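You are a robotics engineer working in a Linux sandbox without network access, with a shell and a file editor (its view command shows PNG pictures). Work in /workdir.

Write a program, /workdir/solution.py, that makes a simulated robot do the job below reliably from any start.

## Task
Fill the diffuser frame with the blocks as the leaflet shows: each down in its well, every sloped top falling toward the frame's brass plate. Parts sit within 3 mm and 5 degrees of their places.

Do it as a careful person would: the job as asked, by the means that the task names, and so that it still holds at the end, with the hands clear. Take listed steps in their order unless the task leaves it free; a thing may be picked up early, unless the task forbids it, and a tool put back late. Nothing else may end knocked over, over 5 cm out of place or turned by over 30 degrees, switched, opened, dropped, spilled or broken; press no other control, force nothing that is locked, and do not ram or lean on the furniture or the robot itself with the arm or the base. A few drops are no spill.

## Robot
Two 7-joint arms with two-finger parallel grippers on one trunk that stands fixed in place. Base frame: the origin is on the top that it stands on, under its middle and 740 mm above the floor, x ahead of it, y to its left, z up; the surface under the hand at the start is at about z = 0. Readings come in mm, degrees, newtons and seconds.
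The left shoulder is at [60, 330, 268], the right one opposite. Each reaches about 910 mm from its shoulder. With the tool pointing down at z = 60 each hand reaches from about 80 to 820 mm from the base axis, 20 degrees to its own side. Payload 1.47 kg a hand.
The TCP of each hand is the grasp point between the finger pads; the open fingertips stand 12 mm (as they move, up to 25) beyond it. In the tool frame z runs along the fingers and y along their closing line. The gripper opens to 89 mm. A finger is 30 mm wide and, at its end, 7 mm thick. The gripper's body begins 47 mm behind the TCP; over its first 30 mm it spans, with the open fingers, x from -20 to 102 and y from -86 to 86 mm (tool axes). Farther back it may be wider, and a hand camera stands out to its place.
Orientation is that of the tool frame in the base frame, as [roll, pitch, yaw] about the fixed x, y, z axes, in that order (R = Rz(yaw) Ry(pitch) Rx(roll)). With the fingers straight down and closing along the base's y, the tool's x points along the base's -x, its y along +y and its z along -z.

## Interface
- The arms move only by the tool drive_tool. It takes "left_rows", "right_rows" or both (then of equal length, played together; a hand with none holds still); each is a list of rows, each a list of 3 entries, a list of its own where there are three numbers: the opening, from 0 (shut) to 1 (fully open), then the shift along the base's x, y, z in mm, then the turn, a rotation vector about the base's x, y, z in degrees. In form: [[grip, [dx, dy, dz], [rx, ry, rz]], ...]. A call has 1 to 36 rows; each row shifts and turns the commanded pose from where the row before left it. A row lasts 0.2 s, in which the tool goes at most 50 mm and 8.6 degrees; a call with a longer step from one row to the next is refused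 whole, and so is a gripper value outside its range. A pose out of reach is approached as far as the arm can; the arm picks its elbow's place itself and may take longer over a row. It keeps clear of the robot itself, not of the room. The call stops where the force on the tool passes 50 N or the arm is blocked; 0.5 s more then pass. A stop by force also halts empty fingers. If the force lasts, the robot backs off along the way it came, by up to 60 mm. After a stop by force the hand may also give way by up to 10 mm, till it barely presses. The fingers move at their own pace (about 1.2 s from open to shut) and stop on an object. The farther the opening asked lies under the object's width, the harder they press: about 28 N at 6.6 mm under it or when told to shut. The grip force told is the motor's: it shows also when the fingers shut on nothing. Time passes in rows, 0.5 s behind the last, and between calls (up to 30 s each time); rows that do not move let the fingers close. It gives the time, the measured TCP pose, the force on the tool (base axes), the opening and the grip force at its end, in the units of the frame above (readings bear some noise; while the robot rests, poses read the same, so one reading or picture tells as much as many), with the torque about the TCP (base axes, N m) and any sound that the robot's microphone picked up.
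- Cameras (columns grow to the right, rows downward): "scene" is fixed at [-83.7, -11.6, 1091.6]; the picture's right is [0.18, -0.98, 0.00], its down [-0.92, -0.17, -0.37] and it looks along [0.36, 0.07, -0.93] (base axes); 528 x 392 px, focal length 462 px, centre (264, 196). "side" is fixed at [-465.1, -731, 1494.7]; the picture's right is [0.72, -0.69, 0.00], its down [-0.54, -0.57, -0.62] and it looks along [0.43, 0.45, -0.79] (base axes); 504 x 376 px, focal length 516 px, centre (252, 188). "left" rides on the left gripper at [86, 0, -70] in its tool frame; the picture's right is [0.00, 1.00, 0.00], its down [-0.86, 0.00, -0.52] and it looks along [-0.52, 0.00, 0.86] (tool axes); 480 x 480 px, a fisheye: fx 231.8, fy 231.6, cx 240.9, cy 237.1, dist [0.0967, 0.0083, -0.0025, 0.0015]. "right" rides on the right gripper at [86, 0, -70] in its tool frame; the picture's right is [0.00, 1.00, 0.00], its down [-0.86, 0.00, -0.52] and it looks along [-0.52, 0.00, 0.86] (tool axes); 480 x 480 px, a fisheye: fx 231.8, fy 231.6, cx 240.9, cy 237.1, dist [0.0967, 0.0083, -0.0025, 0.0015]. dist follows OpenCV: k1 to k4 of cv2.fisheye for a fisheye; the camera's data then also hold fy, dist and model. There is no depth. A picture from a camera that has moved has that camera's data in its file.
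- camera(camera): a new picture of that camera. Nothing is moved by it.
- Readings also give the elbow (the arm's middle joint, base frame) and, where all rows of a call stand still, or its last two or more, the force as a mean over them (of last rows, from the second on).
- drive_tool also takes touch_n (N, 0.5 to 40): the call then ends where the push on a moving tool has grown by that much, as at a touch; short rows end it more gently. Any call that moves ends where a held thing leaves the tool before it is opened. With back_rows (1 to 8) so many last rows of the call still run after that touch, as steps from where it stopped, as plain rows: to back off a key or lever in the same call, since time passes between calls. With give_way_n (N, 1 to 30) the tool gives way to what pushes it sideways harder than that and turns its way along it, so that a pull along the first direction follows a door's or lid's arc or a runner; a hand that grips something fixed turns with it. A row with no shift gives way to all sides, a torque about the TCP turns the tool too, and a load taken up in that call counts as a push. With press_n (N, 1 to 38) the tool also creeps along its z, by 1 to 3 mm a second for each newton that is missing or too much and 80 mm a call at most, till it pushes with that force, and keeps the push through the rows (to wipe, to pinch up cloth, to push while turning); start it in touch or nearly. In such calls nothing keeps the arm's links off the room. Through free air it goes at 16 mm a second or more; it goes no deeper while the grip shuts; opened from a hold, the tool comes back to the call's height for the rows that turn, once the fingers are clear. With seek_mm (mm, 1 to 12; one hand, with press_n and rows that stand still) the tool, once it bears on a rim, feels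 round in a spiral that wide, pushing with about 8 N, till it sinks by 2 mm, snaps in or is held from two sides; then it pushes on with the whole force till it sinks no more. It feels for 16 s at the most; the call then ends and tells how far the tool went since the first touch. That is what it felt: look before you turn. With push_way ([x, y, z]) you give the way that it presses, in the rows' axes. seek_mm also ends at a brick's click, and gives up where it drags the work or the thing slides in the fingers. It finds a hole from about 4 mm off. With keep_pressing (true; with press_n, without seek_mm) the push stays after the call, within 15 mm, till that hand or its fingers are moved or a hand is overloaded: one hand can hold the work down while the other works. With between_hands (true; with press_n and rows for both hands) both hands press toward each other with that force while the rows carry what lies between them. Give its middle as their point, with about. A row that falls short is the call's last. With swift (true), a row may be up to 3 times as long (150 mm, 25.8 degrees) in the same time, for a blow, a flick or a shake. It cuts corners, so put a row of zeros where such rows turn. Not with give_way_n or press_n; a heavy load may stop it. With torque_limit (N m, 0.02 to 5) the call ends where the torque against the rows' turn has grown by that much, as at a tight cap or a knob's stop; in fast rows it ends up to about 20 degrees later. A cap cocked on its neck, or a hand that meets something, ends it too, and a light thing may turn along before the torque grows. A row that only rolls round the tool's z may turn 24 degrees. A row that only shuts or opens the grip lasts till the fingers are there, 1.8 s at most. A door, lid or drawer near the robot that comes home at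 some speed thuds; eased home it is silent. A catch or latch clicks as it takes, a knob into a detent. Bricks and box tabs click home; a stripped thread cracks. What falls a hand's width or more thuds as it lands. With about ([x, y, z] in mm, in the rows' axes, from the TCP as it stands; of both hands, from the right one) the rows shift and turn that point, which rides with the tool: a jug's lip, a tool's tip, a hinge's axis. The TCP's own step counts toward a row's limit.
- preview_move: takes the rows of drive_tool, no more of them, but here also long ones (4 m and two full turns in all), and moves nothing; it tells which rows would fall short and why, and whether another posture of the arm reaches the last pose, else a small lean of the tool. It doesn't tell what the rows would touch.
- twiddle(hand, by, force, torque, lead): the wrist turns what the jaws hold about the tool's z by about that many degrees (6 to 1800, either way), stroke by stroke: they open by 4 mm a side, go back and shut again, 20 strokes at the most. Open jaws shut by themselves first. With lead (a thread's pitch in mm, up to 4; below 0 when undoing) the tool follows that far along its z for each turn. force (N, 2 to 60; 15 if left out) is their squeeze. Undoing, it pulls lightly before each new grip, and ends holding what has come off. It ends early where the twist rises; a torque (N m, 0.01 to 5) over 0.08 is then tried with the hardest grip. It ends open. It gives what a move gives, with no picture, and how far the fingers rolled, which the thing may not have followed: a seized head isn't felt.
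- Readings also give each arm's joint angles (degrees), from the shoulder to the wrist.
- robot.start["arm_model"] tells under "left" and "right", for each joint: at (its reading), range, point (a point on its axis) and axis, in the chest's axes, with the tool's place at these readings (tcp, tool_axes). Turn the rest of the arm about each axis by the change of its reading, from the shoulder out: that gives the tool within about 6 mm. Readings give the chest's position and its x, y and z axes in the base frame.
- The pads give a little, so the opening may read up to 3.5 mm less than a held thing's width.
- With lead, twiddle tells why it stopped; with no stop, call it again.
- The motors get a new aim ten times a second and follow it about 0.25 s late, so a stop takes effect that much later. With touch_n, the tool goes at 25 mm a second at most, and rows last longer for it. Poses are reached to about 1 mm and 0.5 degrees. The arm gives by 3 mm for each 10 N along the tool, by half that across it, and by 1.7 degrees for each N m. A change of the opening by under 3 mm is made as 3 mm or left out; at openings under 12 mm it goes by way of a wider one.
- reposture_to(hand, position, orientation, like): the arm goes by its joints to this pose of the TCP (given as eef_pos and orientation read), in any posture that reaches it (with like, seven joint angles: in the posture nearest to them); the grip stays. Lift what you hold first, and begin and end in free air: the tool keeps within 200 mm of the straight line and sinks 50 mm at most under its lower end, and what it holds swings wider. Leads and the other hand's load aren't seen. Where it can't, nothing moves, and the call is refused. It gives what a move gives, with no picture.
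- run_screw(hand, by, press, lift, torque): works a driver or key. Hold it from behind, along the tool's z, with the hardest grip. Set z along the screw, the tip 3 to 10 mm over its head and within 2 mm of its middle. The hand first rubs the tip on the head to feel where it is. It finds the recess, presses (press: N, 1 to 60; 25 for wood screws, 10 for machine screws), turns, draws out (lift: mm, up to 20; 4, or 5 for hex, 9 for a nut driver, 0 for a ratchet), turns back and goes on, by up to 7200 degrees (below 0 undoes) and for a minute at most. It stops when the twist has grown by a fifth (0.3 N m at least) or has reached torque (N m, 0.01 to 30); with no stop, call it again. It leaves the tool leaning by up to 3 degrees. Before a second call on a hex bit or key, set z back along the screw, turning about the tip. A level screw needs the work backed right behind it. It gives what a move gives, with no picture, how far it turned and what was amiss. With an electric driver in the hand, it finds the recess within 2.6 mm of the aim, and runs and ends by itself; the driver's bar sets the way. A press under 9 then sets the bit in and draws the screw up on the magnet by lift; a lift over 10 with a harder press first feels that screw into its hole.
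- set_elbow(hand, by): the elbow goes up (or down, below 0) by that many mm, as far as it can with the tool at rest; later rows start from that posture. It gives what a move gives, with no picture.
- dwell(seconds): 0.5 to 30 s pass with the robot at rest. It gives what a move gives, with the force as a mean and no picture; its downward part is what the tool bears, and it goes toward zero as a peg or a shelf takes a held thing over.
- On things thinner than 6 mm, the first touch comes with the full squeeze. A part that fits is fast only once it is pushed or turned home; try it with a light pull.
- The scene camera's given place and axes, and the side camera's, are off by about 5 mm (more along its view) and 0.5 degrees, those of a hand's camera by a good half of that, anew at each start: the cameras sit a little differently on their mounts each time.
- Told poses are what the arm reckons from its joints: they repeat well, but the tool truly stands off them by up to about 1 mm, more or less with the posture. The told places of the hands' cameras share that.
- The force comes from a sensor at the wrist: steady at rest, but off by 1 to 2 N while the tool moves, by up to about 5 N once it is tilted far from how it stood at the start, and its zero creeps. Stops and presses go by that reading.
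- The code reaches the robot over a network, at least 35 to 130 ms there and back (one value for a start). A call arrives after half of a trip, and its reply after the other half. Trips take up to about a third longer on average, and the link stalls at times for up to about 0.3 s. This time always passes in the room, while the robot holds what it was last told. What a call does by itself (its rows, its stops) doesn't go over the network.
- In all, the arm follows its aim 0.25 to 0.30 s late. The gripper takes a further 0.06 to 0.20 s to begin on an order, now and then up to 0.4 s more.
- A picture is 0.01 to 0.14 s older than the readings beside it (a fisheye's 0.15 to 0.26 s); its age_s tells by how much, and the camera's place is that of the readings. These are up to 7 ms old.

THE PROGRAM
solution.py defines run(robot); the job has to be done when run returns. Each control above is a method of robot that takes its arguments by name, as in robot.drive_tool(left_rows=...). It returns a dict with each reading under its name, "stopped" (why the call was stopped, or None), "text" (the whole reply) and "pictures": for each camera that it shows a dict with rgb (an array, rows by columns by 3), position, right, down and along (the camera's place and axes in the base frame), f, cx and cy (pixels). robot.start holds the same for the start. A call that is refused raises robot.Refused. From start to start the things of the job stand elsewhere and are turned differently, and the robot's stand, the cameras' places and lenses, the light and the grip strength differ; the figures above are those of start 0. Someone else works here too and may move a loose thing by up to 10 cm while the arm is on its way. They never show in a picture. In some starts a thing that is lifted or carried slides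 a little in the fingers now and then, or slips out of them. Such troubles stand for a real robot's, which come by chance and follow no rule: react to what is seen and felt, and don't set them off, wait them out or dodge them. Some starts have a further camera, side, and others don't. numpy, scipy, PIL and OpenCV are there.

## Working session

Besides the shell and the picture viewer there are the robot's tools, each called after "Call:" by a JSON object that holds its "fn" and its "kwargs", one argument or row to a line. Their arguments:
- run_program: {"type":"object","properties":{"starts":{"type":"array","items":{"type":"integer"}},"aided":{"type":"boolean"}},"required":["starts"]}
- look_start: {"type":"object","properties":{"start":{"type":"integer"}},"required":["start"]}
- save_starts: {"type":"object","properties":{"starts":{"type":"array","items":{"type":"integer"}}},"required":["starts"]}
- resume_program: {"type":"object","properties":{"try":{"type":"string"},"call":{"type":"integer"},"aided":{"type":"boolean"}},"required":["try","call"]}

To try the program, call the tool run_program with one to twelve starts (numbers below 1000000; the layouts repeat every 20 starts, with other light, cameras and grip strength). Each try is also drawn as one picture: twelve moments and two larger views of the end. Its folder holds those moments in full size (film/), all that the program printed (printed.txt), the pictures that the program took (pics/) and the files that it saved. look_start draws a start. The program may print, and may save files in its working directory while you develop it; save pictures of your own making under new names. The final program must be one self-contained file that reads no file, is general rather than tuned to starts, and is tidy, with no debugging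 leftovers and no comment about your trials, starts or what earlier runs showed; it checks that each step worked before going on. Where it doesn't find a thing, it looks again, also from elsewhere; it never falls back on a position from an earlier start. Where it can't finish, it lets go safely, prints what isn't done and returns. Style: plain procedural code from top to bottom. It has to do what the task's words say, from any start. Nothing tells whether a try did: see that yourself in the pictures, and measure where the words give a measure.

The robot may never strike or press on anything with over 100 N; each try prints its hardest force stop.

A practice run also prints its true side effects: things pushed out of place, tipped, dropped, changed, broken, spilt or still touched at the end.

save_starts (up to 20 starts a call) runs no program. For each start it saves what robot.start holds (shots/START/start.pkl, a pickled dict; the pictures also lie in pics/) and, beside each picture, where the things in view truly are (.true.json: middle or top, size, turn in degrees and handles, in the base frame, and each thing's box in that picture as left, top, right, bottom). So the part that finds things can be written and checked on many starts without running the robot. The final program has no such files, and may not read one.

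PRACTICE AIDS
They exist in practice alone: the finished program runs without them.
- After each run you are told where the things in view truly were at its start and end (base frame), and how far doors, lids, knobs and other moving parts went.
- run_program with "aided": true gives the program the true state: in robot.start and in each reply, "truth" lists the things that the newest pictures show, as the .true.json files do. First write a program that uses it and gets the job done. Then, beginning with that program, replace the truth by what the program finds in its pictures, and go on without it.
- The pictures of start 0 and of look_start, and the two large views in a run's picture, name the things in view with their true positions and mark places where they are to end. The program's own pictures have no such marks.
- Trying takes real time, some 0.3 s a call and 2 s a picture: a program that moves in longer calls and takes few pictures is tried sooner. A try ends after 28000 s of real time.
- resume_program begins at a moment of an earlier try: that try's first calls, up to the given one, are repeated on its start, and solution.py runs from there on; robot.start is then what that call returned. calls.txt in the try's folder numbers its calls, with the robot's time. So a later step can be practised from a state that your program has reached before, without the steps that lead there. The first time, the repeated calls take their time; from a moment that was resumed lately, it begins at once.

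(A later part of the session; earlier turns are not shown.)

Call:
{"fn": "run_program", "kwargs": {
  "starts": [5,1,2,3,4,6,7,8],
  "aided": true
}}

```text
start 5: the program ran to its end; ended at 1037 s after 603 calls; force stops 0; side effects: none; picture: runs/011_start5/film.png
truly, at the start (base frame, mm): diffuser block middle [224.0, -93.0, 31.0], turned -94.0 degrees; diffuser block middle [319.0, 382.0, 44.0], turned 89.0 degrees; diffuser block middle [319.0, -178.0, 56.0], turned 6.0 degrees; diffuser block middle [319.0, 297.0, 31.0], turned -175.0 degrees; diffuser block middle [319.0, -263.0, 44.0], turned -90.0 degrees; diffuser block middle [414.0, -93.0, 44.0], turned 2.0 degrees; diffuser block middle [77.0, -204.0, 61.0], turned -112.0 degrees; diffuser block middle [224.0, 382.0, 31.0], turned -93.0 degrees; diffuser block middle [414.0, 382.0, 69.0], turned -6.0 degrees; diffuser block middle [414.0, -178.0, 56.0], turned -177.0 degrees; diffuser block middle [154.0, 584.0, 20.0], turned -153.0 degrees; diffuser block middle [224.0, 297.0, 31.0], turned -174.0 degrees; diffuser block middle [85.0, -155.0, 20.0], turned 147.0 degrees; diffuser block middle [124.0, 438.0, 20.0], turned -64.0 degrees; diffuser block middle [319.0, -93.0, 31.0], turned -180.0 degrees; diffuser leaflet middle [584.0, 133.0, 133.0], turned -90.0 degrees
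truly, at the end (base frame, mm): diffuser block middle [283.0, 57.0, 43.0], turned -90.0 degrees; diffuser block middle [329.0, 193.0, 56.0], turned -90.0 degrees; diffuser block middle [329.0, 12.0, 68.0], turned -90.0 degrees; diffuser block middle [284.0, 192.0, 43.0], turned -90.0 degrees; diffuser block middle [284.0, 12.0, 56.0], turned -90.0 degrees; diffuser block middle [374.0, 58.0, 56.0], turned -90.0 degrees; diffuser block middle [329.0, 57.0, 81.0], turned -90.0 degrees; diffuser block middle [328.0, 103.0, 43.0], turned -90.0 degrees; diffuser block middle [329.0, 148.0, 81.0], turned -90.0 degrees; diffuser block middle [284.0, 103.0, 68.0], turned -89.0 degrees; diffuser block middle [374.0, 193.0, 68.0], turned -90.0 degrees; diffuser block middle [374.0, 147.0, 43.0], turned -90.0 degrees; diffuser block middle [375.0, 102.0, 81.0], turned -90.0 degrees; diffuser block middle [284.0, 148.0, 56.0], turned -90.0 degrees; diffuser block middle [374.0, 12.0, 43.0], turned -90.0 degrees; diffuser frame middle [328.0, 102.0, 22.0], turned -90.0 degrees
All blocks are in their wells.

start 1: the program ran to its end; ended at 957 s after 527 calls; force stops 0; side effects: none; picture: runs/011_start1/film.png
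truly, at the start (base frame, mm): diffuser block middle [224.0, -93.0, 31.0], turned -94.0 degrees; diffuser block middle [319.0, 382.0, 44.0], turned 89.0 degrees; diffuser block middle [319.0, -178.0, 56.0], turned 6.0 degrees; diffuser block middle [319.0, 297.0, 31.0], turned -175.0 degrees; diffuser block middle [319.0, -263.0, 44.0], turned -90.0 degrees; diffuser block middle [402.0, -73.0, 44.0], turned -51.0 degrees; diffuser block middle [76.0, -95.0, 61.0], turned 61.0 degrees; diffuser block middle [224.0, 382.0, 31.0], turned -93.0 degrees; diffuser block middle [414.0, 382.0, 69.0], turned -6.0 degrees; diffuser block middle [414.0, -178.0, 56.0], turned -177.0 degrees; diffuser block middle [319.0, 467.0, 56.0], turned -94.0 degrees; diffuser block middle [224.0, 297.0, 31.0], turned -174.0 degrees; diffuser block middle [88.0, -196.0, 61.0], turned -163.0 degrees; diffuser block middle [121.0, 446.0, 20.0], turned 37.0 degrees; diffuser block middle [319.0, -93.0, 31.0], turned -180.0 degrees; diffuser frame middle [328.0, 102.0, 22.0], turned -90.0 degrees
truly, at the end (base frame, mm): diffuser block middle [284.0, 56.0, 43.0], turned -90.0 degrees; diffuser block middle [329.0, 193.0, 56.0], turned -90.0 degrees; diffuser block middle [329.0, 12.0, 68.0], turned -90.0 degrees; diffuser block middle [283.0, 192.0, 43.0], turned -90.0 degrees; diffuser block middle [284.0, 12.0, 56.0], turned -90.0 degrees; diffuser block middle [374.0, 58.0, 56.0], turned -90.0 degrees; diffuser block middle [329.0, 57.0, 81.0], turned -90.0 degrees; diffuser block middle [328.0, 102.0, 43.0], turned -90.0 degrees; diffuser block middle [329.0, 148.0, 81.0], turned -90.0 degrees; diffuser block middle [284.0, 102.0, 68.0], turned -90.0 degrees; diffuser block middle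 [374.0, 193.0, 68.0], turned -90.0 degrees; diffuser block middle [374.0, 147.0, 43.0], turned -90.0 degrees; diffuser block middle [374.0, 102.0, 81.0], turned -90.0 degrees; diffuser block middle [284.0, 147.0, 56.0], turned -90.0 degrees; diffuser block middle [374.0, 11.0, 43.0], turned -90.0 degrees; diffuser frame middle [328.0, 102.0, 22.0], turned -90.0 degrees
All blocks are in their wells.

start 2: the program ran to its end; ended at 958 s after 567 calls; force stops 0; side effects: none; picture: runs/011_start2/film.png
truly, at the start (base frame, mm): diffuser block middle [274.0, -143.0, 31.0], turned -94.0 degrees; diffuser block middle [369.0, 332.0, 44.0], turned 89.0 degrees; diffuser block middle [369.0, -228.0, 56.0], turned 6.0 degrees; diffuser block middle [369.0, 247.0, 31.0], turned -175.0 degrees; diffuser block middle [369.0, -313.0, 44.0], turned -90.0 degrees; diffuser block middle [446.0, -124.0, 44.0], turned 146.0 degrees; diffuser block middle [110.0, -154.0, 20.0], turned -88.0 degrees; diffuser block middle [274.0, 332.0, 31.0], turned -93.0 degrees; diffuser block middle [464.0, 332.0, 69.0], turned -6.0 degrees; diffuser block middle [464.0, -228.0, 56.0], turned -177.0 degrees; diffuser block middle [369.0, 417.0, 56.0], turned -94.0 degrees; diffuser block middle [274.0, 247.0, 31.0], turned -174.0 degrees; diffuser block middle [253.0, -217.0, 69.0], turned 47.0 degrees; diffuser block middle [232.0, 423.0, 44.0], turned -109.0 degrees; diffuser block middle [369.0, -143.0, 31.0], turned -180.0 degrees; diffuser leaflet middle [624.0, 52.0, 133.0], turned -90.0 degrees
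truly, at the end (base frame, mm): diffuser block middle [334.0, 7.0, 43.0], turned -90.0 degrees; diffuser block middle [379.0, 142.0, 56.0], turned -90.0 degrees; diffuser block middle [380.0, -38.0, 68.0], turned -90.0 degrees; diffuser block middle [334.0, 142.0, 43.0], turned -90.0 degrees; diffuser block middle [334.0, -38.0, 56.0], turned -90.0 degrees; diffuser block middle [424.0, 7.0, 56.0], turned -90.0 degrees; diffuser block middle [425.0, 52.0, 81.0], turned -90.0 degrees; diffuser block middle [379.0, 52.0, 43.0], turned -90.0 degrees; diffuser block middle [379.0, 98.0, 81.0], turned -90.0 degrees; diffuser block middle [333.0, 52.0, 68.0], turned -90.0 degrees; diffuser block middle [424.0, 143.0, 68.0], turned -90.0 degrees; diffuser block middle [424.0, 97.0, 43.0], turned -90.0 degrees; diffuser block middle [379.0, 7.0, 81.0], turned -90.0 degrees; diffuser block middle [334.0, 98.0, 56.0], turned -90.0 degrees; diffuser block middle [425.0, -38.0, 43.0], turned -90.0 degrees
All blocks are in their wells.

start 3: the program ran to its end; ended at 1051 s after 598 calls; force stops 0; side effects: none; picture: runs/011_start3/film.png
truly, at the start (base frame, mm): diffuser block middle [274.0, -93.0, 31.0], turned -94.0 degrees; diffuser block middle [369.0, 382.0, 44.0], turned 89.0 degrees; diffuser block middle [369.0, -178.0, 56.0], turned 6.0 degrees; diffuser block middle [369.0, 297.0, 31.0], turned -175.0 degrees; diffuser block middle [172.0, -40.0, 20.0], turned -69.0 degrees; diffuser block middle [462.0, -72.0, 44.0], turned -172.0 degrees; diffuser block middle [238.0, -296.0, 69.0], turned -69.0 degrees; diffuser block middle [274.0, 382.0, 31.0], turned -93.0 degrees; diffuser block middle [464.0, 382.0, 69.0], turned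 -6.0 degrees; diffuser block middle [464.0, -178.0, 56.0], turned -177.0 degrees; diffuser block middle [369.0, 467.0, 56.0], turned -94.0 degrees; diffuser block middle [274.0, 297.0, 31.0], turned -174.0 degrees; diffuser block middle [136.0, -225.0, 20.0], turned 105.0 degrees; diffuser block middle [229.0, 479.0, 44.0], turned 84.0 degrees; diffuser block middle [369.0, -93.0, 31.0], turned -180.0 degrees; diffuser frame middle [378.0, 102.0, 22.0], turned -90.0 degrees
truly, at the end (base frame, mm): diffuser block middle [333.0, 58.0, 43.0], turned -90.0 degrees; diffuser block middle [379.0, 193.0, 56.0], turned -90.0 degrees; diffuser block middle [380.0, 12.0, 68.0], turned -90.0 degrees; diffuser block middle [334.0, 193.0, 43.0], turned -90.0 degrees; diffuser block middle [334.0, 11.0, 56.0], turned -90.0 degrees; diffuser block middle [425.0, 58.0, 56.0], turned -90.0 degrees; diffuser block middle [379.0, 58.0, 81.0], turned -90.0 degrees; diffuser block middle [379.0, 102.0, 43.0], turned -90.0 degrees; diffuser block middle [379.0, 148.0, 81.0], turned -90.0 degrees; diffuser block middle [334.0, 102.0, 68.0], turned -90.0 degrees; diffuser block middle [424.0, 193.0, 68.0], turned -90.0 degrees; diffuser block middle [424.0, 147.0, 43.0], turned -90.0 degrees; diffuser block middle [425.0, 103.0, 81.0], turned -90.0 degrees; diffuser block middle [334.0, 148.0, 56.0], turned -90.0 degrees; diffuser block middle [424.0, 13.0, 43.0], turned -90.0 degrees; diffuser frame middle [379.0, 102.0, 22.0], turned -90.0 degrees
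All blocks are in their wells.

start 4: the program ran to its end; ended at 1098 s after 627 calls; force stops 0; side effects: none; picture: runs/011_start4/film.png
truly, at the start (base frame, mm): diffuser block middle [224.0, -93.0, 31.0], turned -94.0 degrees; diffuser block middle [319.0, 382.0, 44.0], turned 89.0 degrees; diffuser block middle [319.0, -178.0, 56.0], turned 6.0 degrees; diffuser block middle [319.0, 297.0, 31.0], turned -175.0 degrees; diffuser block middle [319.0, -263.0, 44.0], turned -90.0 degrees; diffuser block middle [414.0, -93.0, 44.0], turned 2.0 degrees; diffuser block middle [167.0, -197.0, 69.0], turned -48.0 degrees; diffuser block middle [224.0, 382.0, 31.0], turned -93.0 degrees; diffuser block middle [414.0, 382.0, 69.0], turned -6.0 degrees; diffuser block middle [414.0, -178.0, 56.0], turned -177.0 degrees; diffuser block middle [319.0, 467.0, 56.0], turned -94.0 degrees; diffuser block middle [224.0, 297.0, 31.0], turned -174.0 degrees; diffuser block middle [224.0, -263.0, 69.0], turned 173.0 degrees; diffuser block middle [182.0, 474.0, 44.0], turned -77.0 degrees; diffuser block middle [319.0, -93.0, 31.0], turned -180.0 degrees; diffuser leaflet middle [574.0, 102.0, 133.0], turned -90.0 degrees
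truly, at the end (base frame, mm): diffuser block middle [284.0, 57.0, 43.0], turned -90.0 degrees; diffuser block middle [329.0, 192.0, 56.0], turned -90.0 degrees; diffuser block middle [330.0, 12.0, 68.0], turned -90.0 degrees; diffuser block middle [284.0, 193.0, 43.0], turned -90.0 degrees; diffuser block middle [284.0, 12.0, 56.0], turned -90.0 degrees; diffuser block middle [375.0, 58.0, 56.0], turned -90.0 degrees; diffuser block middle [329.0, 56.0, 81.0], turned -90.0 degrees; diffuser block middle [329.0, 102.0, 43.0], turned -90.0 degrees; diffuser block middle [330.0, 148.0, 81.0], turned -90.0 degrees; diffuser block middle [284.0, 102.0, 68.0], turned -90.0 degrees; diffuser block middle [374.0, 193.0, 68.0], turned -89.0 degrees; diffuser block middle [374.0, 147.0, 43.0], turned -90.0 degrees; diffuser block middle [375.0, 102.0, 81.0], turned -90.0 degrees; diffuser block middle [284.0, 148.0, 56.0], turned -90.0 degrees; diffuser block middle [375.0, 12.0, 43.0], turned -90.0 degrees; diffuser frame middle [329.0, 102.0, 22.0], turned -90.0 degrees
All blocks are in their wells.

start 6: the program ran to its end; ended at 1287 s after 739 calls; force stops 0; side effects: none; picture: runs/011_start6/film.png
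truly, at the start (base frame, mm): diffuser block middle [274.0, -243.0, 31.0], turned -94.0 degrees; diffuser block middle [369.0, 232.0, 44.0], turned 89.0 degrees; diffuser block middle [369.0, -328.0, 56.0], turned 6.0 degrees; diffuser block middle [369.0, 147.0, 31.0], turned -175.0 degrees; diffuser block middle [369.0, -413.0, 44.0], turned -90.0 degrees; diffuser block middle [464.0, -243.0, 44.0], turned 2.0 degrees; diffuser block middle [162.0, -460.0, 61.0], turned -16.0 degrees; diffuser block middle [274.0, 232.0, 31.0], turned -93.0 degrees; diffuser block middle [464.0, 232.0, 69.0], turned -6.0 degrees; diffuser block middle [464.0, -328.0, 56.0], turned -177.0 degrees; diffuser block middle [369.0, 317.0, 56.0], turned -94.0 degrees; diffuser block middle [274.0, 147.0, 31.0], turned -174.0 degrees; diffuser block middle [148.0, -248.0, 20.0], turned 51.0 degrees; diffuser block middle [264.0, 395.0, 39.0], turned 71.0 degrees; diffuser block middle [369.0, -243.0, 31.0], turned -180.0 degrees; diffuser leaflet middle [624.0, -48.0, 133.0], turned -90.0 degrees
truly, at the end (base frame, mm): diffuser block middle [334.0, -93.0, 43.0], turned -90.0 degrees; diffuser block middle [379.0, 42.0, 56.0], turned -90.0 degrees; diffuser block middle [379.0, -139.0, 68.0], turned -90.0 degrees; diffuser block middle [333.0, 42.0, 43.0], turned -90.0 degrees; diffuser block middle [335.0, -138.0, 56.0], turned -90.0 degrees; diffuser block middle [425.0, -93.0, 56.0], turned -90.0 degrees; diffuser block middle [424.0, -48.0, 81.0], turned -90.0 degrees; diffuser block middle [379.0, -48.0, 43.0], turned -90.0 degrees; diffuser block middle [380.0, -3.0, 81.0], turned -90.0 degrees; diffuser block middle [334.0, -49.0, 68.0], turned -90.0 degrees; diffuser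 block middle [424.0, 42.0, 68.0], turned -90.0 degrees; diffuser block middle [424.0, -3.0, 43.0], turned -91.0 degrees; diffuser block middle [379.0, -93.0, 81.0], turned -90.0 degrees; diffuser block middle [334.0, -3.0, 56.0], turned -90.0 degrees; diffuser block middle [425.0, -139.0, 43.0], turned -90.0 degrees
All blocks are in their wells.

start 7: the program ran to its end; ended at 1004 s after 601 calls; force stops 0; side effects: none; picture: runs/011_start7/film.png
truly, at the start (base frame, mm): diffuser block middle [224.0, -93.0, 31.0], turned -94.0 degrees; diffuser block middle [168.0, 339.0, 44.0], turned -10.0 degrees; diffuser block middle [319.0, -178.0, 56.0], turned 6.0 degrees; diffuser block middle [319.0, 297.0, 31.0], turned -175.0 degrees; diffuser block middle [319.0, -263.0, 44.0], turned -90.0 degrees; diffuser block middle [414.0, -93.0, 44.0], turned 2.0 degrees; diffuser block middle [181.0, -161.0, 69.0], turned 125.0 degrees; diffuser block middle [224.0, 382.0, 31.0], turned -93.0 degrees; diffuser block middle [414.0, 382.0, 69.0], turned -6.0 degrees; diffuser block middle [414.0, -178.0, 56.0], turned -177.0 degrees; diffuser block middle [319.0, 467.0, 56.0], turned -94.0 degrees; diffuser block middle [224.0, 297.0, 31.0], turned -174.0 degrees; diffuser block middle [222.0, -349.0, 61.0], turned 165.0 degrees; diffuser block middle [185.0, 518.0, 44.0], turned 65.0 degrees; diffuser block middle [319.0, -93.0, 31.0], turned -180.0 degrees; diffuser leaflet middle [574.0, 102.0, 133.0], turned -90.0 degrees
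truly, at the end (base frame, mm): diffuser block middle [283.0, 56.0, 43.0], turned -90.0 degrees; diffuser block middle [284.0, 148.0, 56.0], turned -90.0 degrees; diffuser block middle [329.0, 11.0, 68.0], turned -90.0 degrees; diffuser block middle [284.0, 193.0, 43.0], turned -90.0 degrees; diffuser block middle [283.0, 12.0, 56.0], turned -90.0 degrees; diffuser block middle [375.0, 57.0, 56.0], turned -90.0 degrees; diffuser block middle [329.0, 57.0, 81.0], turned -90.0 degrees; diffuser block middle [328.0, 102.0, 43.0], turned -90.0 degrees; diffuser block middle [329.0, 147.0, 81.0], turned -90.0 degrees; diffuser block middle [284.0, 102.0, 68.0], turned -90.0 degrees; diffuser block middle [374.0, 193.0, 68.0], turned -90.0 degrees; diffuser block middle [374.0, 147.0, 43.0], turned -90.0 degrees; diffuser block middle [374.0, 102.0, 81.0], turned -90.0 degrees; diffuser block middle [329.0, 192.0, 56.0], turned -90.0 degrees; diffuser block middle [374.0, 11.0, 43.0], turned -90.0 degrees; diffuser frame middle [329.0, 102.0, 22.0], turned -90.0 degrees
All blocks are in their wells.

start 8: the program ran to its end; ended at 922 s after 531 calls; force stops 0; side effects: none; picture: runs/011_start8/film.png
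truly, at the start (base frame, mm): diffuser block middle [274.0, -243.0, 31.0], turned -94.0 degrees; diffuser block middle [369.0, 232.0, 44.0], turned 89.0 degrees; diffuser block middle [369.0, -328.0, 56.0], turned 6.0 degrees; diffuser block middle [369.0, 147.0, 31.0], turned -175.0 degrees; diffuser block middle [369.0, -413.0, 44.0], turned -90.0 degrees; diffuser block middle [441.0, -230.0, 44.0], turned -131.0 degrees; diffuser block middle [234.0, -388.0, 69.0], turned -95.0 degrees; diffuser block middle [274.0, 232.0, 31.0], turned -93.0 degrees; diffuser block middle [464.0, 232.0, 69.0], turned -6.0 degrees; diffuser block middle [464.0, -328.0, 56.0], turned -177.0 degrees; diffuser block middle [222.0, 317.0, 56.0], turned 120.0 degrees; diffuser block middle [274.0, 147.0, 31.0], turned -174.0 degrees; diffuser block middle [144.0, -452.0, 61.0], turned -112.0 degrees; diffuser block middle [267.0, 424.0, 20.0], turned 176.0 degrees; diffuser block middle [369.0, -243.0, 31.0], turned -180.0 degrees; diffuser frame middle [378.0, -48.0, 22.0], turned -90.0 degrees
truly, at the end (base frame, mm): diffuser block middle [334.0, -93.0, 43.0], turned -90.0 degrees; diffuser block middle [379.0, 42.0, 56.0], turned -90.0 degrees; diffuser block middle [379.0, -138.0, 68.0], turned -90.0 degrees; diffuser block middle [334.0, 42.0, 43.0], turned -90.0 degrees; diffuser block middle [333.0, -138.0, 56.0], turned -90.0 degrees; diffuser block middle [424.0, -93.0, 56.0], turned -90.0 degrees; diffuser block middle [379.0, -93.0, 81.0], turned -90.0 degrees; diffuser block middle [379.0, -48.0, 43.0], turned -90.0 degrees; diffuser block middle [380.0, -2.0, 81.0], turned -90.0 degrees; diffuser block middle [334.0, -48.0, 68.0], turned -90.0 degrees; diffuser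 block middle [424.0, 42.0, 68.0], turned -90.0 degrees; diffuser block middle [425.0, -2.0, 43.0], turned -90.0 degrees; diffuser block middle [425.0, -48.0, 81.0], turned -90.0 degrees; diffuser block middle [334.0, -3.0, 56.0], turned -90.0 degrees; diffuser block middle [425.0, -139.0, 43.0], turned -90.0 degrees
All blocks are in their wells.
```

```bash
cd /workdir; for s in 5 1 2 3 4 6 7 8; do echo "== $s"; grep -v "confirm.*True\|grip #\|frame moved\|drive off\|MOVE\|tour" runs/011_start$s/log.txt | grep -v "^        " | cut -c1-190; done
```

```text
== 5
[  59| 217] survey done #17 frame (327.5 102.6 8.0) yaw -90.0 tilt 0.0  | true [328.0, 102.0, 22.0] yaw -90.0 tilt 0 err [-0.5, 0.6, -0.0] missing [0, 0, 0, 0] seated 0
[1031| 880] survey done #129 frame (327.4 102.8 8.0) yaw -90.0 tilt 0.0  | true [328.0, 102.0, 22.0] yaw -90.0 tilt 0 err [-0.6, 0.8, -0.0] missing [0, 0, 0, 0] seated 15
All blocks are in their wells.
[1037| 883] end
== 1
[  62| 172] survey done #17 frame (328.4 102.3 8.0) yaw -90.1 tilt 0.0  | true [328.0, 102.0, 22.0] yaw -90.0 tilt 0 err [0.4, 0.3, 0.0] missing [0, 0, 0, 0] seated 0
[ 950| 803] survey done #114 frame (328.4 102.3 8.0) yaw -90.1 tilt 0.0  | true [328.0, 102.0, 22.0] yaw -90.0 tilt 0 err [0.4, 0.3, -0.0] missing [0, 0, 0, 0] seated 15
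All blocks are in their wells.
[ 957| 808] end
== 2
[  59| 177] survey done #17 frame (378.8 52.1 8.0) yaw -89.9 tilt 0.0  | true [378.0, 52.0, 22.0] yaw -90.0 tilt 0 err [0.8, 0.1, 0.0] missing [0, 0, 0, 0] seated 0
[ 556| 534]    REPOSTURE None [54.0, 1.0, -0.0, 118.0, 0.0, 61.0, 144.0] [32.0, 1.0, 23.0, 118.0, -0.0, 61.0, 144.0]
[ 563| 535]    REPOSTURE None [54.0, 1.0, -0.0, 118.0, 0.0, 61.0, 144.0] [32.0, 1.0, 23.0, 118.0, -0.0, 61.0, 144.0]
[ 564| 536]    REPOSTURE None [54.0, 1.0, -0.0, 118.0, 0.0, 61.0, 144.0] [32.0, 1.0, 23.0, 118.0, -0.0, 61.0, 144.0]
[ 565| 536]    REPOSTURE None [54.0, 1.0, -0.0, 118.0, 0.0, 61.0, 144.0] [32.0, 1.0, 23.0, 118.0, -0.0, 61.0, 144.0]
[ 566| 536] GET CLEAR right Trouble('no way found for the right arm')
Looking again: no way found for the right arm
[ 633| 589] survey done #84 frame (378.8 52.2 8.0) yaw -89.9 tilt 0.0  | true [379.0, 52.0, 22.0] yaw -90.0 tilt 0 err [-0.2, 0.2, 0.0] missing [0, 0, 0, 0] seated 10
[ 950| 808] survey done #126 frame (378.9 52.0 8.0) yaw -89.9 tilt 0.0  | true [379.0, 52.0, 22.0] yaw -90.0 tilt 0 err [-0.1, 0.0, 0.0] missing [0, 0, 0, 0] seated 15
All blocks are in their wells.
[ 958| 813] end
== 3
[  60| 211] survey done #17 frame (378.0 103.1 8.0) yaw -90.0 tilt 0.0  | true [378.0, 102.0, 22.0] yaw -90.0 tilt 0 err [0.0, 1.1, 0.0] missing [0, 0, 0, 0] seated 0
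[ 280| 346]    GONE #38 white (273.5 382.8 30.9) yaw -93.4 tilt 0.0  | true [281.0, 327.0, 31.0] yaw -98.0 tilt 0 err [-7.5, 55.8, -0.1]
[ 280| 346] GET CLEAR left Trouble('the white block or one near it is not where it was')
Looking again: the white block or one near it is not where it was
[ 323| 383]    not found again white (266.1 369.0 24.4) yaw -75.4 tilt 164.0 0.0804411987239121  | true [281.0, 327.0, 31.0] yaw -98.0 tilt 0 err [-14.9, 42.0, -6.6]
[ 323| 392] survey done #51 frame (378.1 103.3 8.0) yaw -90.0 tilt 0.0  | true [378.0, 102.0, 22.0] yaw -90.0 tilt 0 err [0.1, 1.3, 0.0] missing [0, 0, 0, 0] seated 4
[1045| 879] survey done #133 frame (378.4 103.5 8.0) yaw -90.0 tilt 0.0  | true [379.0, 102.0, 22.0] yaw -90.0 tilt 0 err [-0.6, 1.5, 0.0] missing [0, 0, 0, 0] seated 15
All blocks are in their wells.
[1051| 882] end
== 4
[  64| 195] survey done #17 frame (329.2 102.2 8.0) yaw -90.0 tilt 0.0  | true [328.0, 102.0, 22.0] yaw -90.0 tilt 0 err [1.2, 0.2, 0.0] missing [0, 0, 0, 0] seated 0
[ 110| 218]    GONE #18 white (319.6 296.4 30.9) yaw -175.1 tilt 0.0  | true [377.0, 291.0, 31.0] yaw -178.0 tilt 0 err [-57.4, 5.4, -0.1]
[ 110| 218] GET CLEAR left Trouble('the white block or one near it is not where it was')
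Looking again: the white block or one near it is not where it was
[ 158| 253]    not found again white (329.8 303.9 28.0) yaw -9.5 tilt 90.0 0.025783841623902497  | true [377.0, 291.0, 31.0] yaw -178.0 tilt 0 err [-47.2, 12.9, -3.0]
[ 158| 262] survey done #31 frame (329.2 102.1 8.0) yaw -90.0 tilt 0.0  | true [328.0, 102.0, 22.0] yaw -90.0 tilt 0 err [1.2, 0.1, 0.0] missing [0, 0, 0, 0] seated 0
[ 610| 572]    REPOSTURE stopped (right hand): the held thing left the tool; the commanded pose is now the measured one [52.0, -6.0, -0.0, 126.0, 0.0, 60.0, -128.0] [30.0, -33.0, 1.0, 150.0,
[ 611| 572] GET CLEAR right Trouble('the right arm stopped on its way: stopped (right hand): the held thing left the tool; the commanded pose is now the measured one')
Looking again: the right arm stopped on its way: stopped (right hand): the held thing left the tool; the commanded pose is now the measured one
[ 666| 612] survey done #90 frame (329.5 102.2 8.0) yaw -90.0 tilt 0.0  | true [329.0, 102.0, 22.0] yaw -90.0 tilt 0 err [0.5, 0.2, 0.0] missing [0, 0, 0, 0] seated 9
[ 697| 628]    REPOSTURE stopped (right hand): the held thing left the tool; the commanded pose is now the measured one [52.0, -6.0, -0.0, 125.0, 0.0, 61.0, 52.0] [42.0, -16.0, 2.0, 134.0, 0
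[ 700| 628] GET CLEAR right Trouble('the right arm stopped on its way: stopped (right hand): the held thing left the tool; the commanded pose is now the measured one')
Looking again: the right arm stopped on its way: stopped (right hand): the held thing left the tool; the commanded pose is now the measured one
[ 749| 672] survey done #104 frame (329.4 102.1 8.0) yaw -90.1 tilt 0.0  | true [329.0, 102.0, 22.0] yaw -90.0 tilt 0 err [0.4, 0.1, 0.0] missing [0, 0, 0, 0] seated 9
[1093| 882] survey done #146 frame (329.3 102.1 8.0) yaw -90.0 tilt 0.0  | true [329.0, 102.0, 22.0] yaw -90.0 tilt 0 err [0.3, 0.1, -0.0] missing [0, 0, 0, 0] seated 15
All blocks are in their wells.
[1098| 885] end
== 6
[  62| 203] survey done #17 frame (379.4 -48.7 8.0) yaw -90.0 tilt 0.0  | true [379.0, -48.0, 22.0] yaw -90.0 tilt 0 err [0.4, -0.7, -0.0] missing [0, 0, 0, 0] seated 0
[ 250| 320] GET CLEAR right Trouble('the right hand stopped on its way up: stopped in row 5 (right hand): the held thing left the tool; the commanded pose is now the measured one')
Looking again: the right hand stopped on its way up: stopped in row 5 (right hand): the held thing left the tool; the commanded pose is now the measured one
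[ 302| 370] survey done #46 frame (379.3 -48.6 8.0) yaw -90.0 tilt 0.0  | true [379.0, -48.0, 22.0] yaw -90.0 tilt 0 err [0.3, -0.6, 0.0] missing [0, 0, 0, 0] seated 3
[ 473| 482]    GONE #62 yellow (368.8 230.1 43.4) yaw 89.1 tilt 0.0  | true [396.0, 152.0, 44.0] yaw 91.0 tilt 0 err [-27.2, 78.1, -0.6]
[ 473| 482] GET CLEAR left Trouble('the yellow block or one near it is not where it was')
Looking again: the yellow block or one near it is not where it was
[ 523| 522]    not found again yellow (368.7 231.2 36.5) yaw 99.9 tilt 164.0 0.017410414075109765  | true [396.0, 152.0, 44.0] yaw 91.0 tilt 0 err [-27.3, 79.2, -7.5]
[ 523| 537] survey done #75 frame (379.5 -48.8 8.0) yaw -90.0 tilt 0.0  | true [379.0, -48.0, 22.0] yaw -90.0 tilt 0 err [0.5, -0.8, 0.0] missing [0, 0, 0, 0] seated 6
[ 653| 616] GET CLEAR left Trouble('the left hand stopped on its way up: stopped in row 6 (left hand): the held thing left the tool; the commanded pose is now the measured one')
Looking again: the left hand stopped on its way up: stopped in row 6 (left hand): the held thing left the tool; the commanded pose is now the measured one
[ 705| 649] survey done #99 frame (379.5 -48.6 8.0) yaw -90.0 tilt 0.0  | true [379.0, -48.0, 22.0] yaw -90.0 tilt 0 err [0.5, -0.6, 0.0] missing [0, 0, 0, 0] seated 8
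[1279|1017] survey done #166 frame (379.5 -48.8 8.0) yaw -90.0 tilt 0.0  | true [379.0, -48.0, 22.0] yaw -90.0 tilt 0 err [0.5, -0.8, 0.0] missing [0, 0, 0, 0] seated 15
All blocks are in their wells.
[1287|1022] end
== 7
[  59| 176] survey done #17 frame (329.2 102.2 8.0) yaw -90.1 tilt 0.0  | true [329.0, 102.0, 22.0] yaw -90.0 tilt 0 err [0.2, 0.2, 0.0] missing [0, 0, 0, 0] seated 0
[ 155| 243] GET CLEAR right Trouble('the right hand stopped on its way up: stopped in row 5 (right hand): the held thing left the tool; the commanded pose is now the measured one')
Looking again: the right hand stopped on its way up: stopped in row 5 (right hand): the held thing left the tool; the commanded pose is now the measured one
[ 203| 288] survey done #36 frame (329.3 102.0 8.0) yaw -90.1 tilt 0.0  | true [328.0, 102.0, 22.0] yaw -90.0 tilt 0 err [1.3, 0.0, 0.0] missing [0, 0, 0, 0] seated 1
[ 492| 498]    GONE #67 yellow (318.5 -261.7 43.4) yaw -89.7 tilt 0.0  | true [239.0, -263.0, 44.0] yaw -91.0 tilt 0 err [79.5, 1.3, -0.6]
[ 492| 498] GET CLEAR right Trouble('the yellow block or one near it is not where it was')
Looking again: the yellow block or one near it is not where it was
[ 546| 543]    not found again yellow (312.5 -257.1 43.4) yaw -2.7 tilt 0.0 0.02981625786166953  | true [239.0, -263.0, 44.0] yaw -91.0 tilt 0 err [73.5, 5.9, -0.6]
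[ 546| 554] survey done #80 frame (329.3 102.0 8.0) yaw -90.1 tilt 0.0  | true [328.0, 102.0, 22.0] yaw -90.0 tilt 0 err [1.3, -0.0, 0.0] missing [0, 0, 0, 0] seated 7
[ 997| 863] survey done #138 frame (329.1 102.0 8.0) yaw -90.1 tilt 0.0  | true [329.0, 102.0, 22.0] yaw -90.0 tilt 0 err [0.1, 0.0, 0.0] missing [0, 0, 0, 0] seated 15
All blocks are in their wells.
[1004| 867] end
== 8
[  58| 194] survey done #17 frame (379.2 -48.7 8.0) yaw -90.0 tilt 0.0  | true [378.0, -48.0, 22.0] yaw -90.0 tilt 0 err [1.2, -0.7, -0.0] missing [0, 0, 0, 0] seated 0
[ 915| 813] survey done #114 frame (379.2 -48.5 8.0) yaw -90.0 tilt 0.0  | true [379.0, -48.0, 22.0] yaw -90.0 tilt 0 err [0.2, -0.5, 0.0] missing [0, 0, 0, 0] seated 15
All blocks are in their wells.
[ 922| 818] end
```

View /workdir/runs/011_start5/film.png

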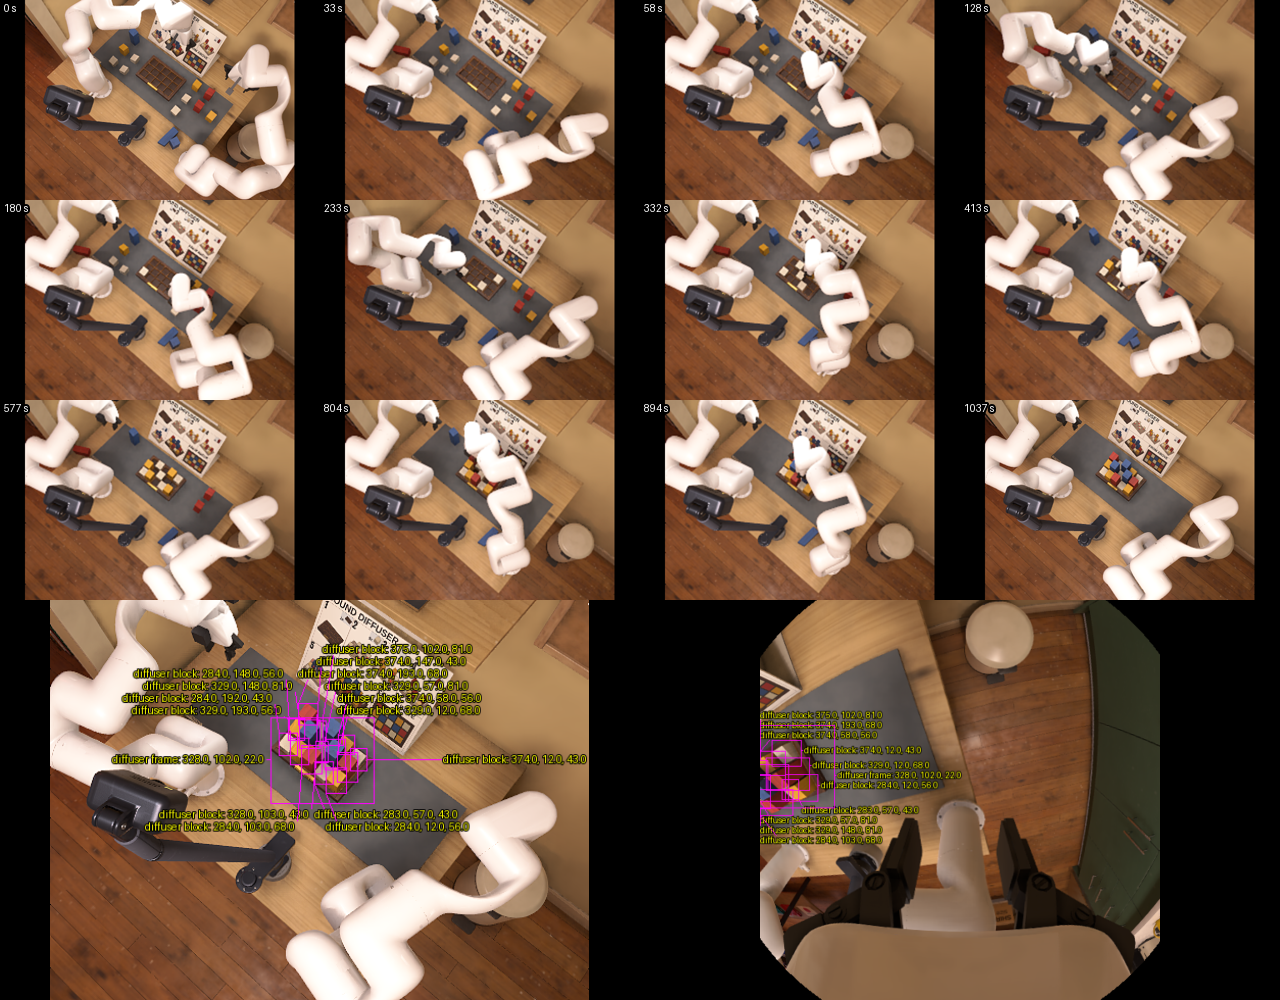

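```bash
cd /workdir; awk '/^\[ 5[5-9]|^\[ [67][0-9][0-9]/' runs/011_start4/log.txt | cut -c1-210 | head -50; grep -n "left the tool" -B6 runs/011_start4/calls.txt | cut -c1-200 | head -40
```

```text
[ 553| 534]    confirm #72 True yellow None (182.4 473.0 43.4) yaw -76.7 tilt 0.0 score 0.77 n 156 rolled [0.6]  | true [182.0, 474.0, 44.0] yaw -77.0 tilt 0 err [0.4, -1.0, -0.6]
[ 566| 542]    grip #73 moved 1.3 [0.71, 0.71, 0.5] (283.6 148.1 188.6) yaw -89.8 tilt 1.3  | true [284.0, 150.0, 189.0] yaw -90.0 tilt 1 err [-0.4, -1.9, -0.4]
[ 566| 542]    frame moved 1.6 score 0.70 n 194 (329.6 101.0 7.9) yaw -90.1 tilt 0.0  | true [329.0, 102.0, 22.0] yaw -90.0 tilt 0 err [0.6, -1.0, -0.1]
[ 574| 548]    grip #74 moved 0.4 [0.76, 0.76, 0.57] (283.7 145.9 76.4) yaw -89.9 tilt 0.4  | true [284.0, 148.0, 76.0] yaw -90.0 tilt 1 err [-0.3, -2.1, 0.4]
[ 574| 548]    frame moved 0.5 score 0.70 n 125 (329.2 100.8 8.2) yaw -90.1 tilt 0.0  | true [329.0, 102.0, 22.0] yaw -90.0 tilt 0 err [0.2, -1.2, 0.2]
[ 579| 551]    drive off [0.1, -0.1, 2.8] F [-0.6, 0.0, 0.7] w 40.0 stopped in row 11 (left hand): the force on the tool changed by as much as was asked; the 
[ 583| 554]    confirm #75 True yellow None (284.3 146.0 55.6) yaw -90.7 tilt 0.0 score 0.80 n 63 rolled [0.51]  | true [284.0, 148.0, 56.0] yaw -91.0 tilt 0 err [0.3, -2.0, -0.4]
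[ 583| 558] MOVE red right (319.2 -177.9 55.9) yaw 5.5 tilt 0.0 lean 0>0 across depth 56 open 60 cost -4.6 -> (2, 0)
[ 595| 563]    confirm #76 True red None (319.1 -177.5 55.9) yaw 5.9 tilt 0.0 score 0.84 n 87 rolled [0.66]  | true [319.0, -178.0, 56.0] yaw 6.0 tilt 0 err [0.1, 0.5, -0.1]
[ 601| 566]    confirm #77 True red None (319.1 -177.5 55.9) yaw 5.9 tilt 0.0 score 0.82 n 174 rolled [0.65]  | true [319.0, -178.0, 56.0] yaw 6.0 tilt 0 err [0.1, 0.5, -0.1]
[ 610| 572]    REPOSTURE stopped (right hand): the held thing left the tool; the commanded pose is now the measured one [52.0, -6.0, -0.0, 126.0, 0.0, 60.0, -128.0] [30.0, -33.0, 1.0, 150.0, 0.0, 64.0, 114.0]
[ 611| 572] GET CLEAR right Trouble('the right arm stopped on its way: stopped (right hand): the held thing left the tool; the commanded pose is now the measured one')
[ 666| 604] tour 12 views up to #89
[ 666| 612] survey done #90 frame (329.5 102.2 8.0) yaw -90.0 tilt 0.0  | true [329.0, 102.0, 22.0] yaw -90.0 tilt 0 err [0.5, 0.2, 0.0] missing [0, 0, 0, 0] seated 9
[ 666| 614] MOVE red right (321.1 -177.5 55.9) yaw 4.9 tilt 0.0 lean 0>0 across depth 51 open 60 cost -4.6 -> (2, 0)
[ 683| 621]    confirm #90 True red None (321.6 -177.4 55.9) yaw 5.2 tilt 0.0 score 0.87 n 93 rolled [0.67]  | true [321.0, -178.0, 56.0] yaw 6.0 tilt 0 err [0.6, 0.6, -0.1]
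[ 689| 623]    confirm #91 True red None (321.6 -177.3 55.9) yaw 5.5 tilt 0.0 score 0.84 n 186 rolled [0.65]  | true [321.0, -178.0, 56.0] yaw 6.0 tilt 0 err [0.6, 0.7, -0.1]
[ 697| 628]    REPOSTURE stopped (right hand): the held thing left the tool; the commanded pose is now the measured one [52.0, -6.0, -0.0, 125.0, 0.0, 61.0, 52.0] [42.0, -16.0, 2.0, 134.0, 0.0, 62.0, 6.0]
[ 700| 628] GET CLEAR right Trouble('the right arm stopped on its way: stopped (right hand): the held thing left the tool; the commanded pose is now the measured one')
[ 749| 656] tour 12 views up to #103
[ 749| 672] survey done #104 frame (329.4 102.1 8.0) yaw -90.1 tilt 0.0  | true [329.0, 102.0, 22.0] yaw -90.0 tilt 0 err [0.4, 0.1, 0.0] missing [0, 0, 0, 0] seated 9
[ 749| 677] MOVE red right (339.5 -89.0 55.9) yaw -42.8 tilt 0.0 lean 0>0 across depth 56 open 60 cost -4.8 -> (2, 0)
[ 771| 685]    confirm #104 True red None (339.4 -88.8 55.9) yaw -42.6 tilt 0.0 score 0.86 n 93 rolled [0.66]  | true [339.0, -89.0, 56.0] yaw -42.0 tilt 0 err [0.4, 0.2, -0.1]
[ 777| 688]    confirm #105 True red None (339.5 -88.9 55.9) yaw -42.6 tilt 0.0 score 0.85 n 186 rolled [0.64]  | true [339.0, -89.0, 56.0] yaw -42.0 tilt 0 err [0.5, 0.1, -0.1]
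[ 789| 697]    grip #106 moved 1.3 [0.75, 0.76, 0.64] (329.0 11.4 201.7) yaw -90.2 tilt 1.1  | true [329.0, 11.0, 202.0] yaw -90.0 tilt 0 err [-0.0, 0.4, -0.3]
[ 789| 697]    frame moved 0.6 score 0.63 n 154 (329.3 102.7 8.0) yaw -90.0 tilt 0.0  | true [329.0, 102.0, 22.0] yaw -90.0 tilt 0 err [0.2, 0.7, 0.0]
[ 798| 703]    grip #107 moved 0.9 [0.69, 0.7, 0.6] (329.9 12.5 89.3) yaw -90.2 tilt 0.5  | true [329.0, 12.0, 90.0] yaw -90.0 tilt 1 err [0.9, 0.5, -0.7]
[ 798| 703]    frame moved 0.6 score 0.60 n 80 (329.3 102.6 8.6) yaw -90.0 tilt 0.0  | true [329.0, 102.0, 22.0] yaw -90.0 tilt 0 err [0.3, 0.6, 0.6]
```

```bash
cd /workdir; for s in 6 7; do grep -B4 -A7 "GET CLEAR.*left the tool" runs/011_start$s/log.txt | cut -c1-200; done; echo; grep -h "grip #" runs/011_start*/log.txt | awk '{for(i=1;i<=NF;i++) if($i=="moved") print int($(i+1))}' | sort -n | uniq -c
```

```text
[ 227| 307] MOVE white right (274.9 -243.5 30.9) yaw -94.0 tilt 0.0 lean 0>0 across depth 25 open 60 cost -4.5 -> (1, -1)
[ 237| 313]    confirm #32 True white None (274.8 -242.9 30.9) yaw -93.6 tilt 0.0 score 0.82 n 69 rolled [0.56]  | true [274.0, -243.0, 31.0] yaw -94.0 tilt 0 err [0.8, 0.1, -0.1]
[ 244| 317]    confirm #33 True white None (274.9 -243.0 30.9) yaw -93.6 tilt 0.0 score 0.83 n 138 rolled [0.52]  | true [274.0, -243.0, 31.0] yaw -94.0 tilt 0 err [0.9, 0.0, -0.1]
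[ 250| 320]    drive off [0.3, -0.1, -64.1] F [-0.6, 0.5, 0.3] w 2.3 stopped in row 5 (right hand): the held thing left the tool; the commanded pose is now the
[ 250| 320] GET CLEAR right Trouble('the right hand stopped on its way up: stopped in row 5 (right hand): the held thing left the tool; the commanded pose is now the measured one')
Looking again: the right hand stopped on its way up: stopped in row 5 (right hand): the held thing left the tool; the commanded pose is now the measured one
[ 302| 354] tour 12 views up to #45
[ 302| 370] survey done #46 frame (379.3 -48.6 8.0) yaw -90.0 tilt 0.0  | true [379.0, -48.0, 22.0] yaw -90.0 tilt 0 err [0.3, -0.6, 0.0] missing [0, 0, 0, 0] seated 3
        blue (149.3 -247.4 20.0) yaw 51.8 tilt 90.0  | true [148.0, -248.0, 20.0] yaw 51.0 tilt 90 err [1.3, 0.6, -0.0]
        yellow (264.0 394.9 38.8) yaw 71.8 tilt 17.5  | true [264.0, 395.0, 39.0] yaw 71.0 tilt 18 err [0.0, -0.1, -0.2]
[ 302| 372] MOVE white right (274.1 -243.9 30.9) yaw -94.0 tilt 0.0 lean 0>0 across depth 25 open 60 cost -4.5 -> (1, -1)
[ 326| 381]    confirm #46 True white None (274.3 -243.5 30.9) yaw -93.3 tilt 0.0 score 0.83 n 63 rolled [0.56]  | true [274.0, -243.0, 31.0] yaw -93.0 tilt 0 err [0.3, -0.5, -0.1]
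--
[ 629| 605] MOVE yellow left (264.3 394.8 38.5) yaw 71.6 tilt 17.3 lean 1>16 along depth 36 open 60 cost -3.4 -> (-1, -1)
[ 639| 610]    confirm #85 True yellow None (264.3 394.5 38.5) yaw 71.9 tilt 17.3 score 0.71 n 78 rolled [0.57]  | true [264.0, 395.0, 39.0] yaw 71.0 tilt 18 err [0.3, -0.5, -0.5]
[ 645| 613]    confirm #86 True yellow None (264.1 394.9 38.5) yaw 71.9 tilt 17.3 score 0.64 n 156 rolled [0.52]  | true [264.0, 395.0, 39.0] yaw 71.0 tilt 18 err [0.1, -0.1, -0.5]
[ 653| 616]    drive off [-0.2, -0.1, -44.5] F [-0.3, 0.3, -0.2] w 14.8 stopped in row 6 (left hand): the held thing left the tool; the commanded pose is now the 
[ 653| 616] GET CLEAR left Trouble('the left hand stopped on its way up: stopped in row 6 (left hand): the held thing left the tool; the commanded pose is now the measured one')
Looking again: the left hand stopped on its way up: stopped in row 6 (left hand): the held thing left the tool; the commanded pose is now the measured one
[ 705| 644] tour 12 views up to #98
[ 705| 649] survey done #99 frame (379.5 -48.6 8.0) yaw -90.0 tilt 0.0  | true [379.0, -48.0, 22.0] yaw -90.0 tilt 0 err [0.5, -0.6, 0.0] missing [0, 0, 0, 0] seated 8
        blue (149.5 -247.5 20.0) yaw 64.6 tilt 90.0  | true [148.0, -248.0, 20.0] yaw 51.0 tilt 90 err [1.5, 0.5, -0.0]
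        yellow (171.2 407.4 20.0) yaw 59.8 tilt 90.0  | true [170.0, 409.0, 20.0] yaw 59.0 tilt 90 err [1.2, -1.6, -0.0]
[ 705| 673] MOVE yellow left (171.2 407.4 20.0) yaw 59.8 tilt 90.0 lean 30>30 across depth 29 open 60 cost -3.8 -> (159.0 -52.0 20.0) yaw 0.0 tilt 90.0
[ 735| 683]    confirm #99 True yellow None (169.0 408.2 20.0) yaw 58.9 tilt 90.0 score 0.68 n 75 rolled [0.52]  | true [170.0, 409.0, 20.0] yaw 59.0 tilt 90 err [-1.0, -0.8, -0.0]
[ 134| 232] MOVE white right (319.0 -92.3 30.9) yaw 179.4 tilt 0.0 lean 0>0 across depth 25 open 60 cost -4.6 -> (2, 1)
[ 142| 236]    confirm #22 True white None (318.9 -92.5 30.9) yaw -179.9 tilt 0.0 score 0.73 n 63 rolled [0.49]  | true [319.0, -93.0, 31.0] yaw -180.0 tilt 0 err [-0.1, 0.5, -0.1]
[ 149| 240]    confirm #23 True white None (318.8 -92.9 30.9) yaw -179.9 tilt 0.0 score 0.74 n 126 rolled [0.48]  | true [319.0, -93.0, 31.0] yaw -180.0 tilt 0 err [-0.2, 0.1, -0.1]
[ 155| 243]    drive off [-0.9, -0.6, -69.2] F [-0.3, -0.4, -0.5] w 0.0 stopped in row 5 (right hand): the held thing left the tool; the commanded pose is now the
[ 155| 243] GET CLEAR right Trouble('the right hand stopped on its way up: stopped in row 5 (right hand): the held thing left the tool; the commanded pose is now the measured one')
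Looking again: the right hand stopped on its way up: stopped in row 5 (right hand): the held thing left the tool; the commanded pose is now the measured one
[ 203| 275] tour 12 views up to #35
[ 203| 288] survey done #36 frame (329.3 102.0 8.0) yaw -90.1 tilt 0.0  | true [328.0, 102.0, 22.0] yaw -90.0 tilt 0 err [1.3, 0.0, 0.0] missing [0, 0, 0, 0] seated 1
[ 203| 289] MOVE white right (318.8 -93.0 30.9) yaw 179.7 tilt 0.0 lean 0>0 across depth 19 open 60 cost -3.7 -> (2, 1)
[ 224| 298]    confirm #36 True white None (318.7 -92.2 30.9) yaw -179.9 tilt 0.0 score 0.52 n 69 rolled [0.33]  | true [319.0, -93.0, 31.0] yaw -180.0 tilt 0 err [-0.3, 0.8, -0.1]
[ 231| 301]    confirm #37 True white None (318.5 -92.2 30.9) yaw -179.8 tilt 0.0 score 0.60 n 138 rolled [0.36]  | true [319.0, -93.0, 31.0] yaw -180.0 tilt 0 err [-0.5, 0.8, -0.1]
[ 241| 308]    grip #38 moved 2.4 [0.67, 0.67, 0.49] (376.0 12.7 177.1) yaw -90.3 tilt 0.7  | true [376.0, 12.0, 177.0] yaw -90.0 tilt 0 err [0.0, 0.7, 0.1]

     97 0
    133 1
     31 2
      9 3
      5 4
      4 5
      1 9
      2 10
```

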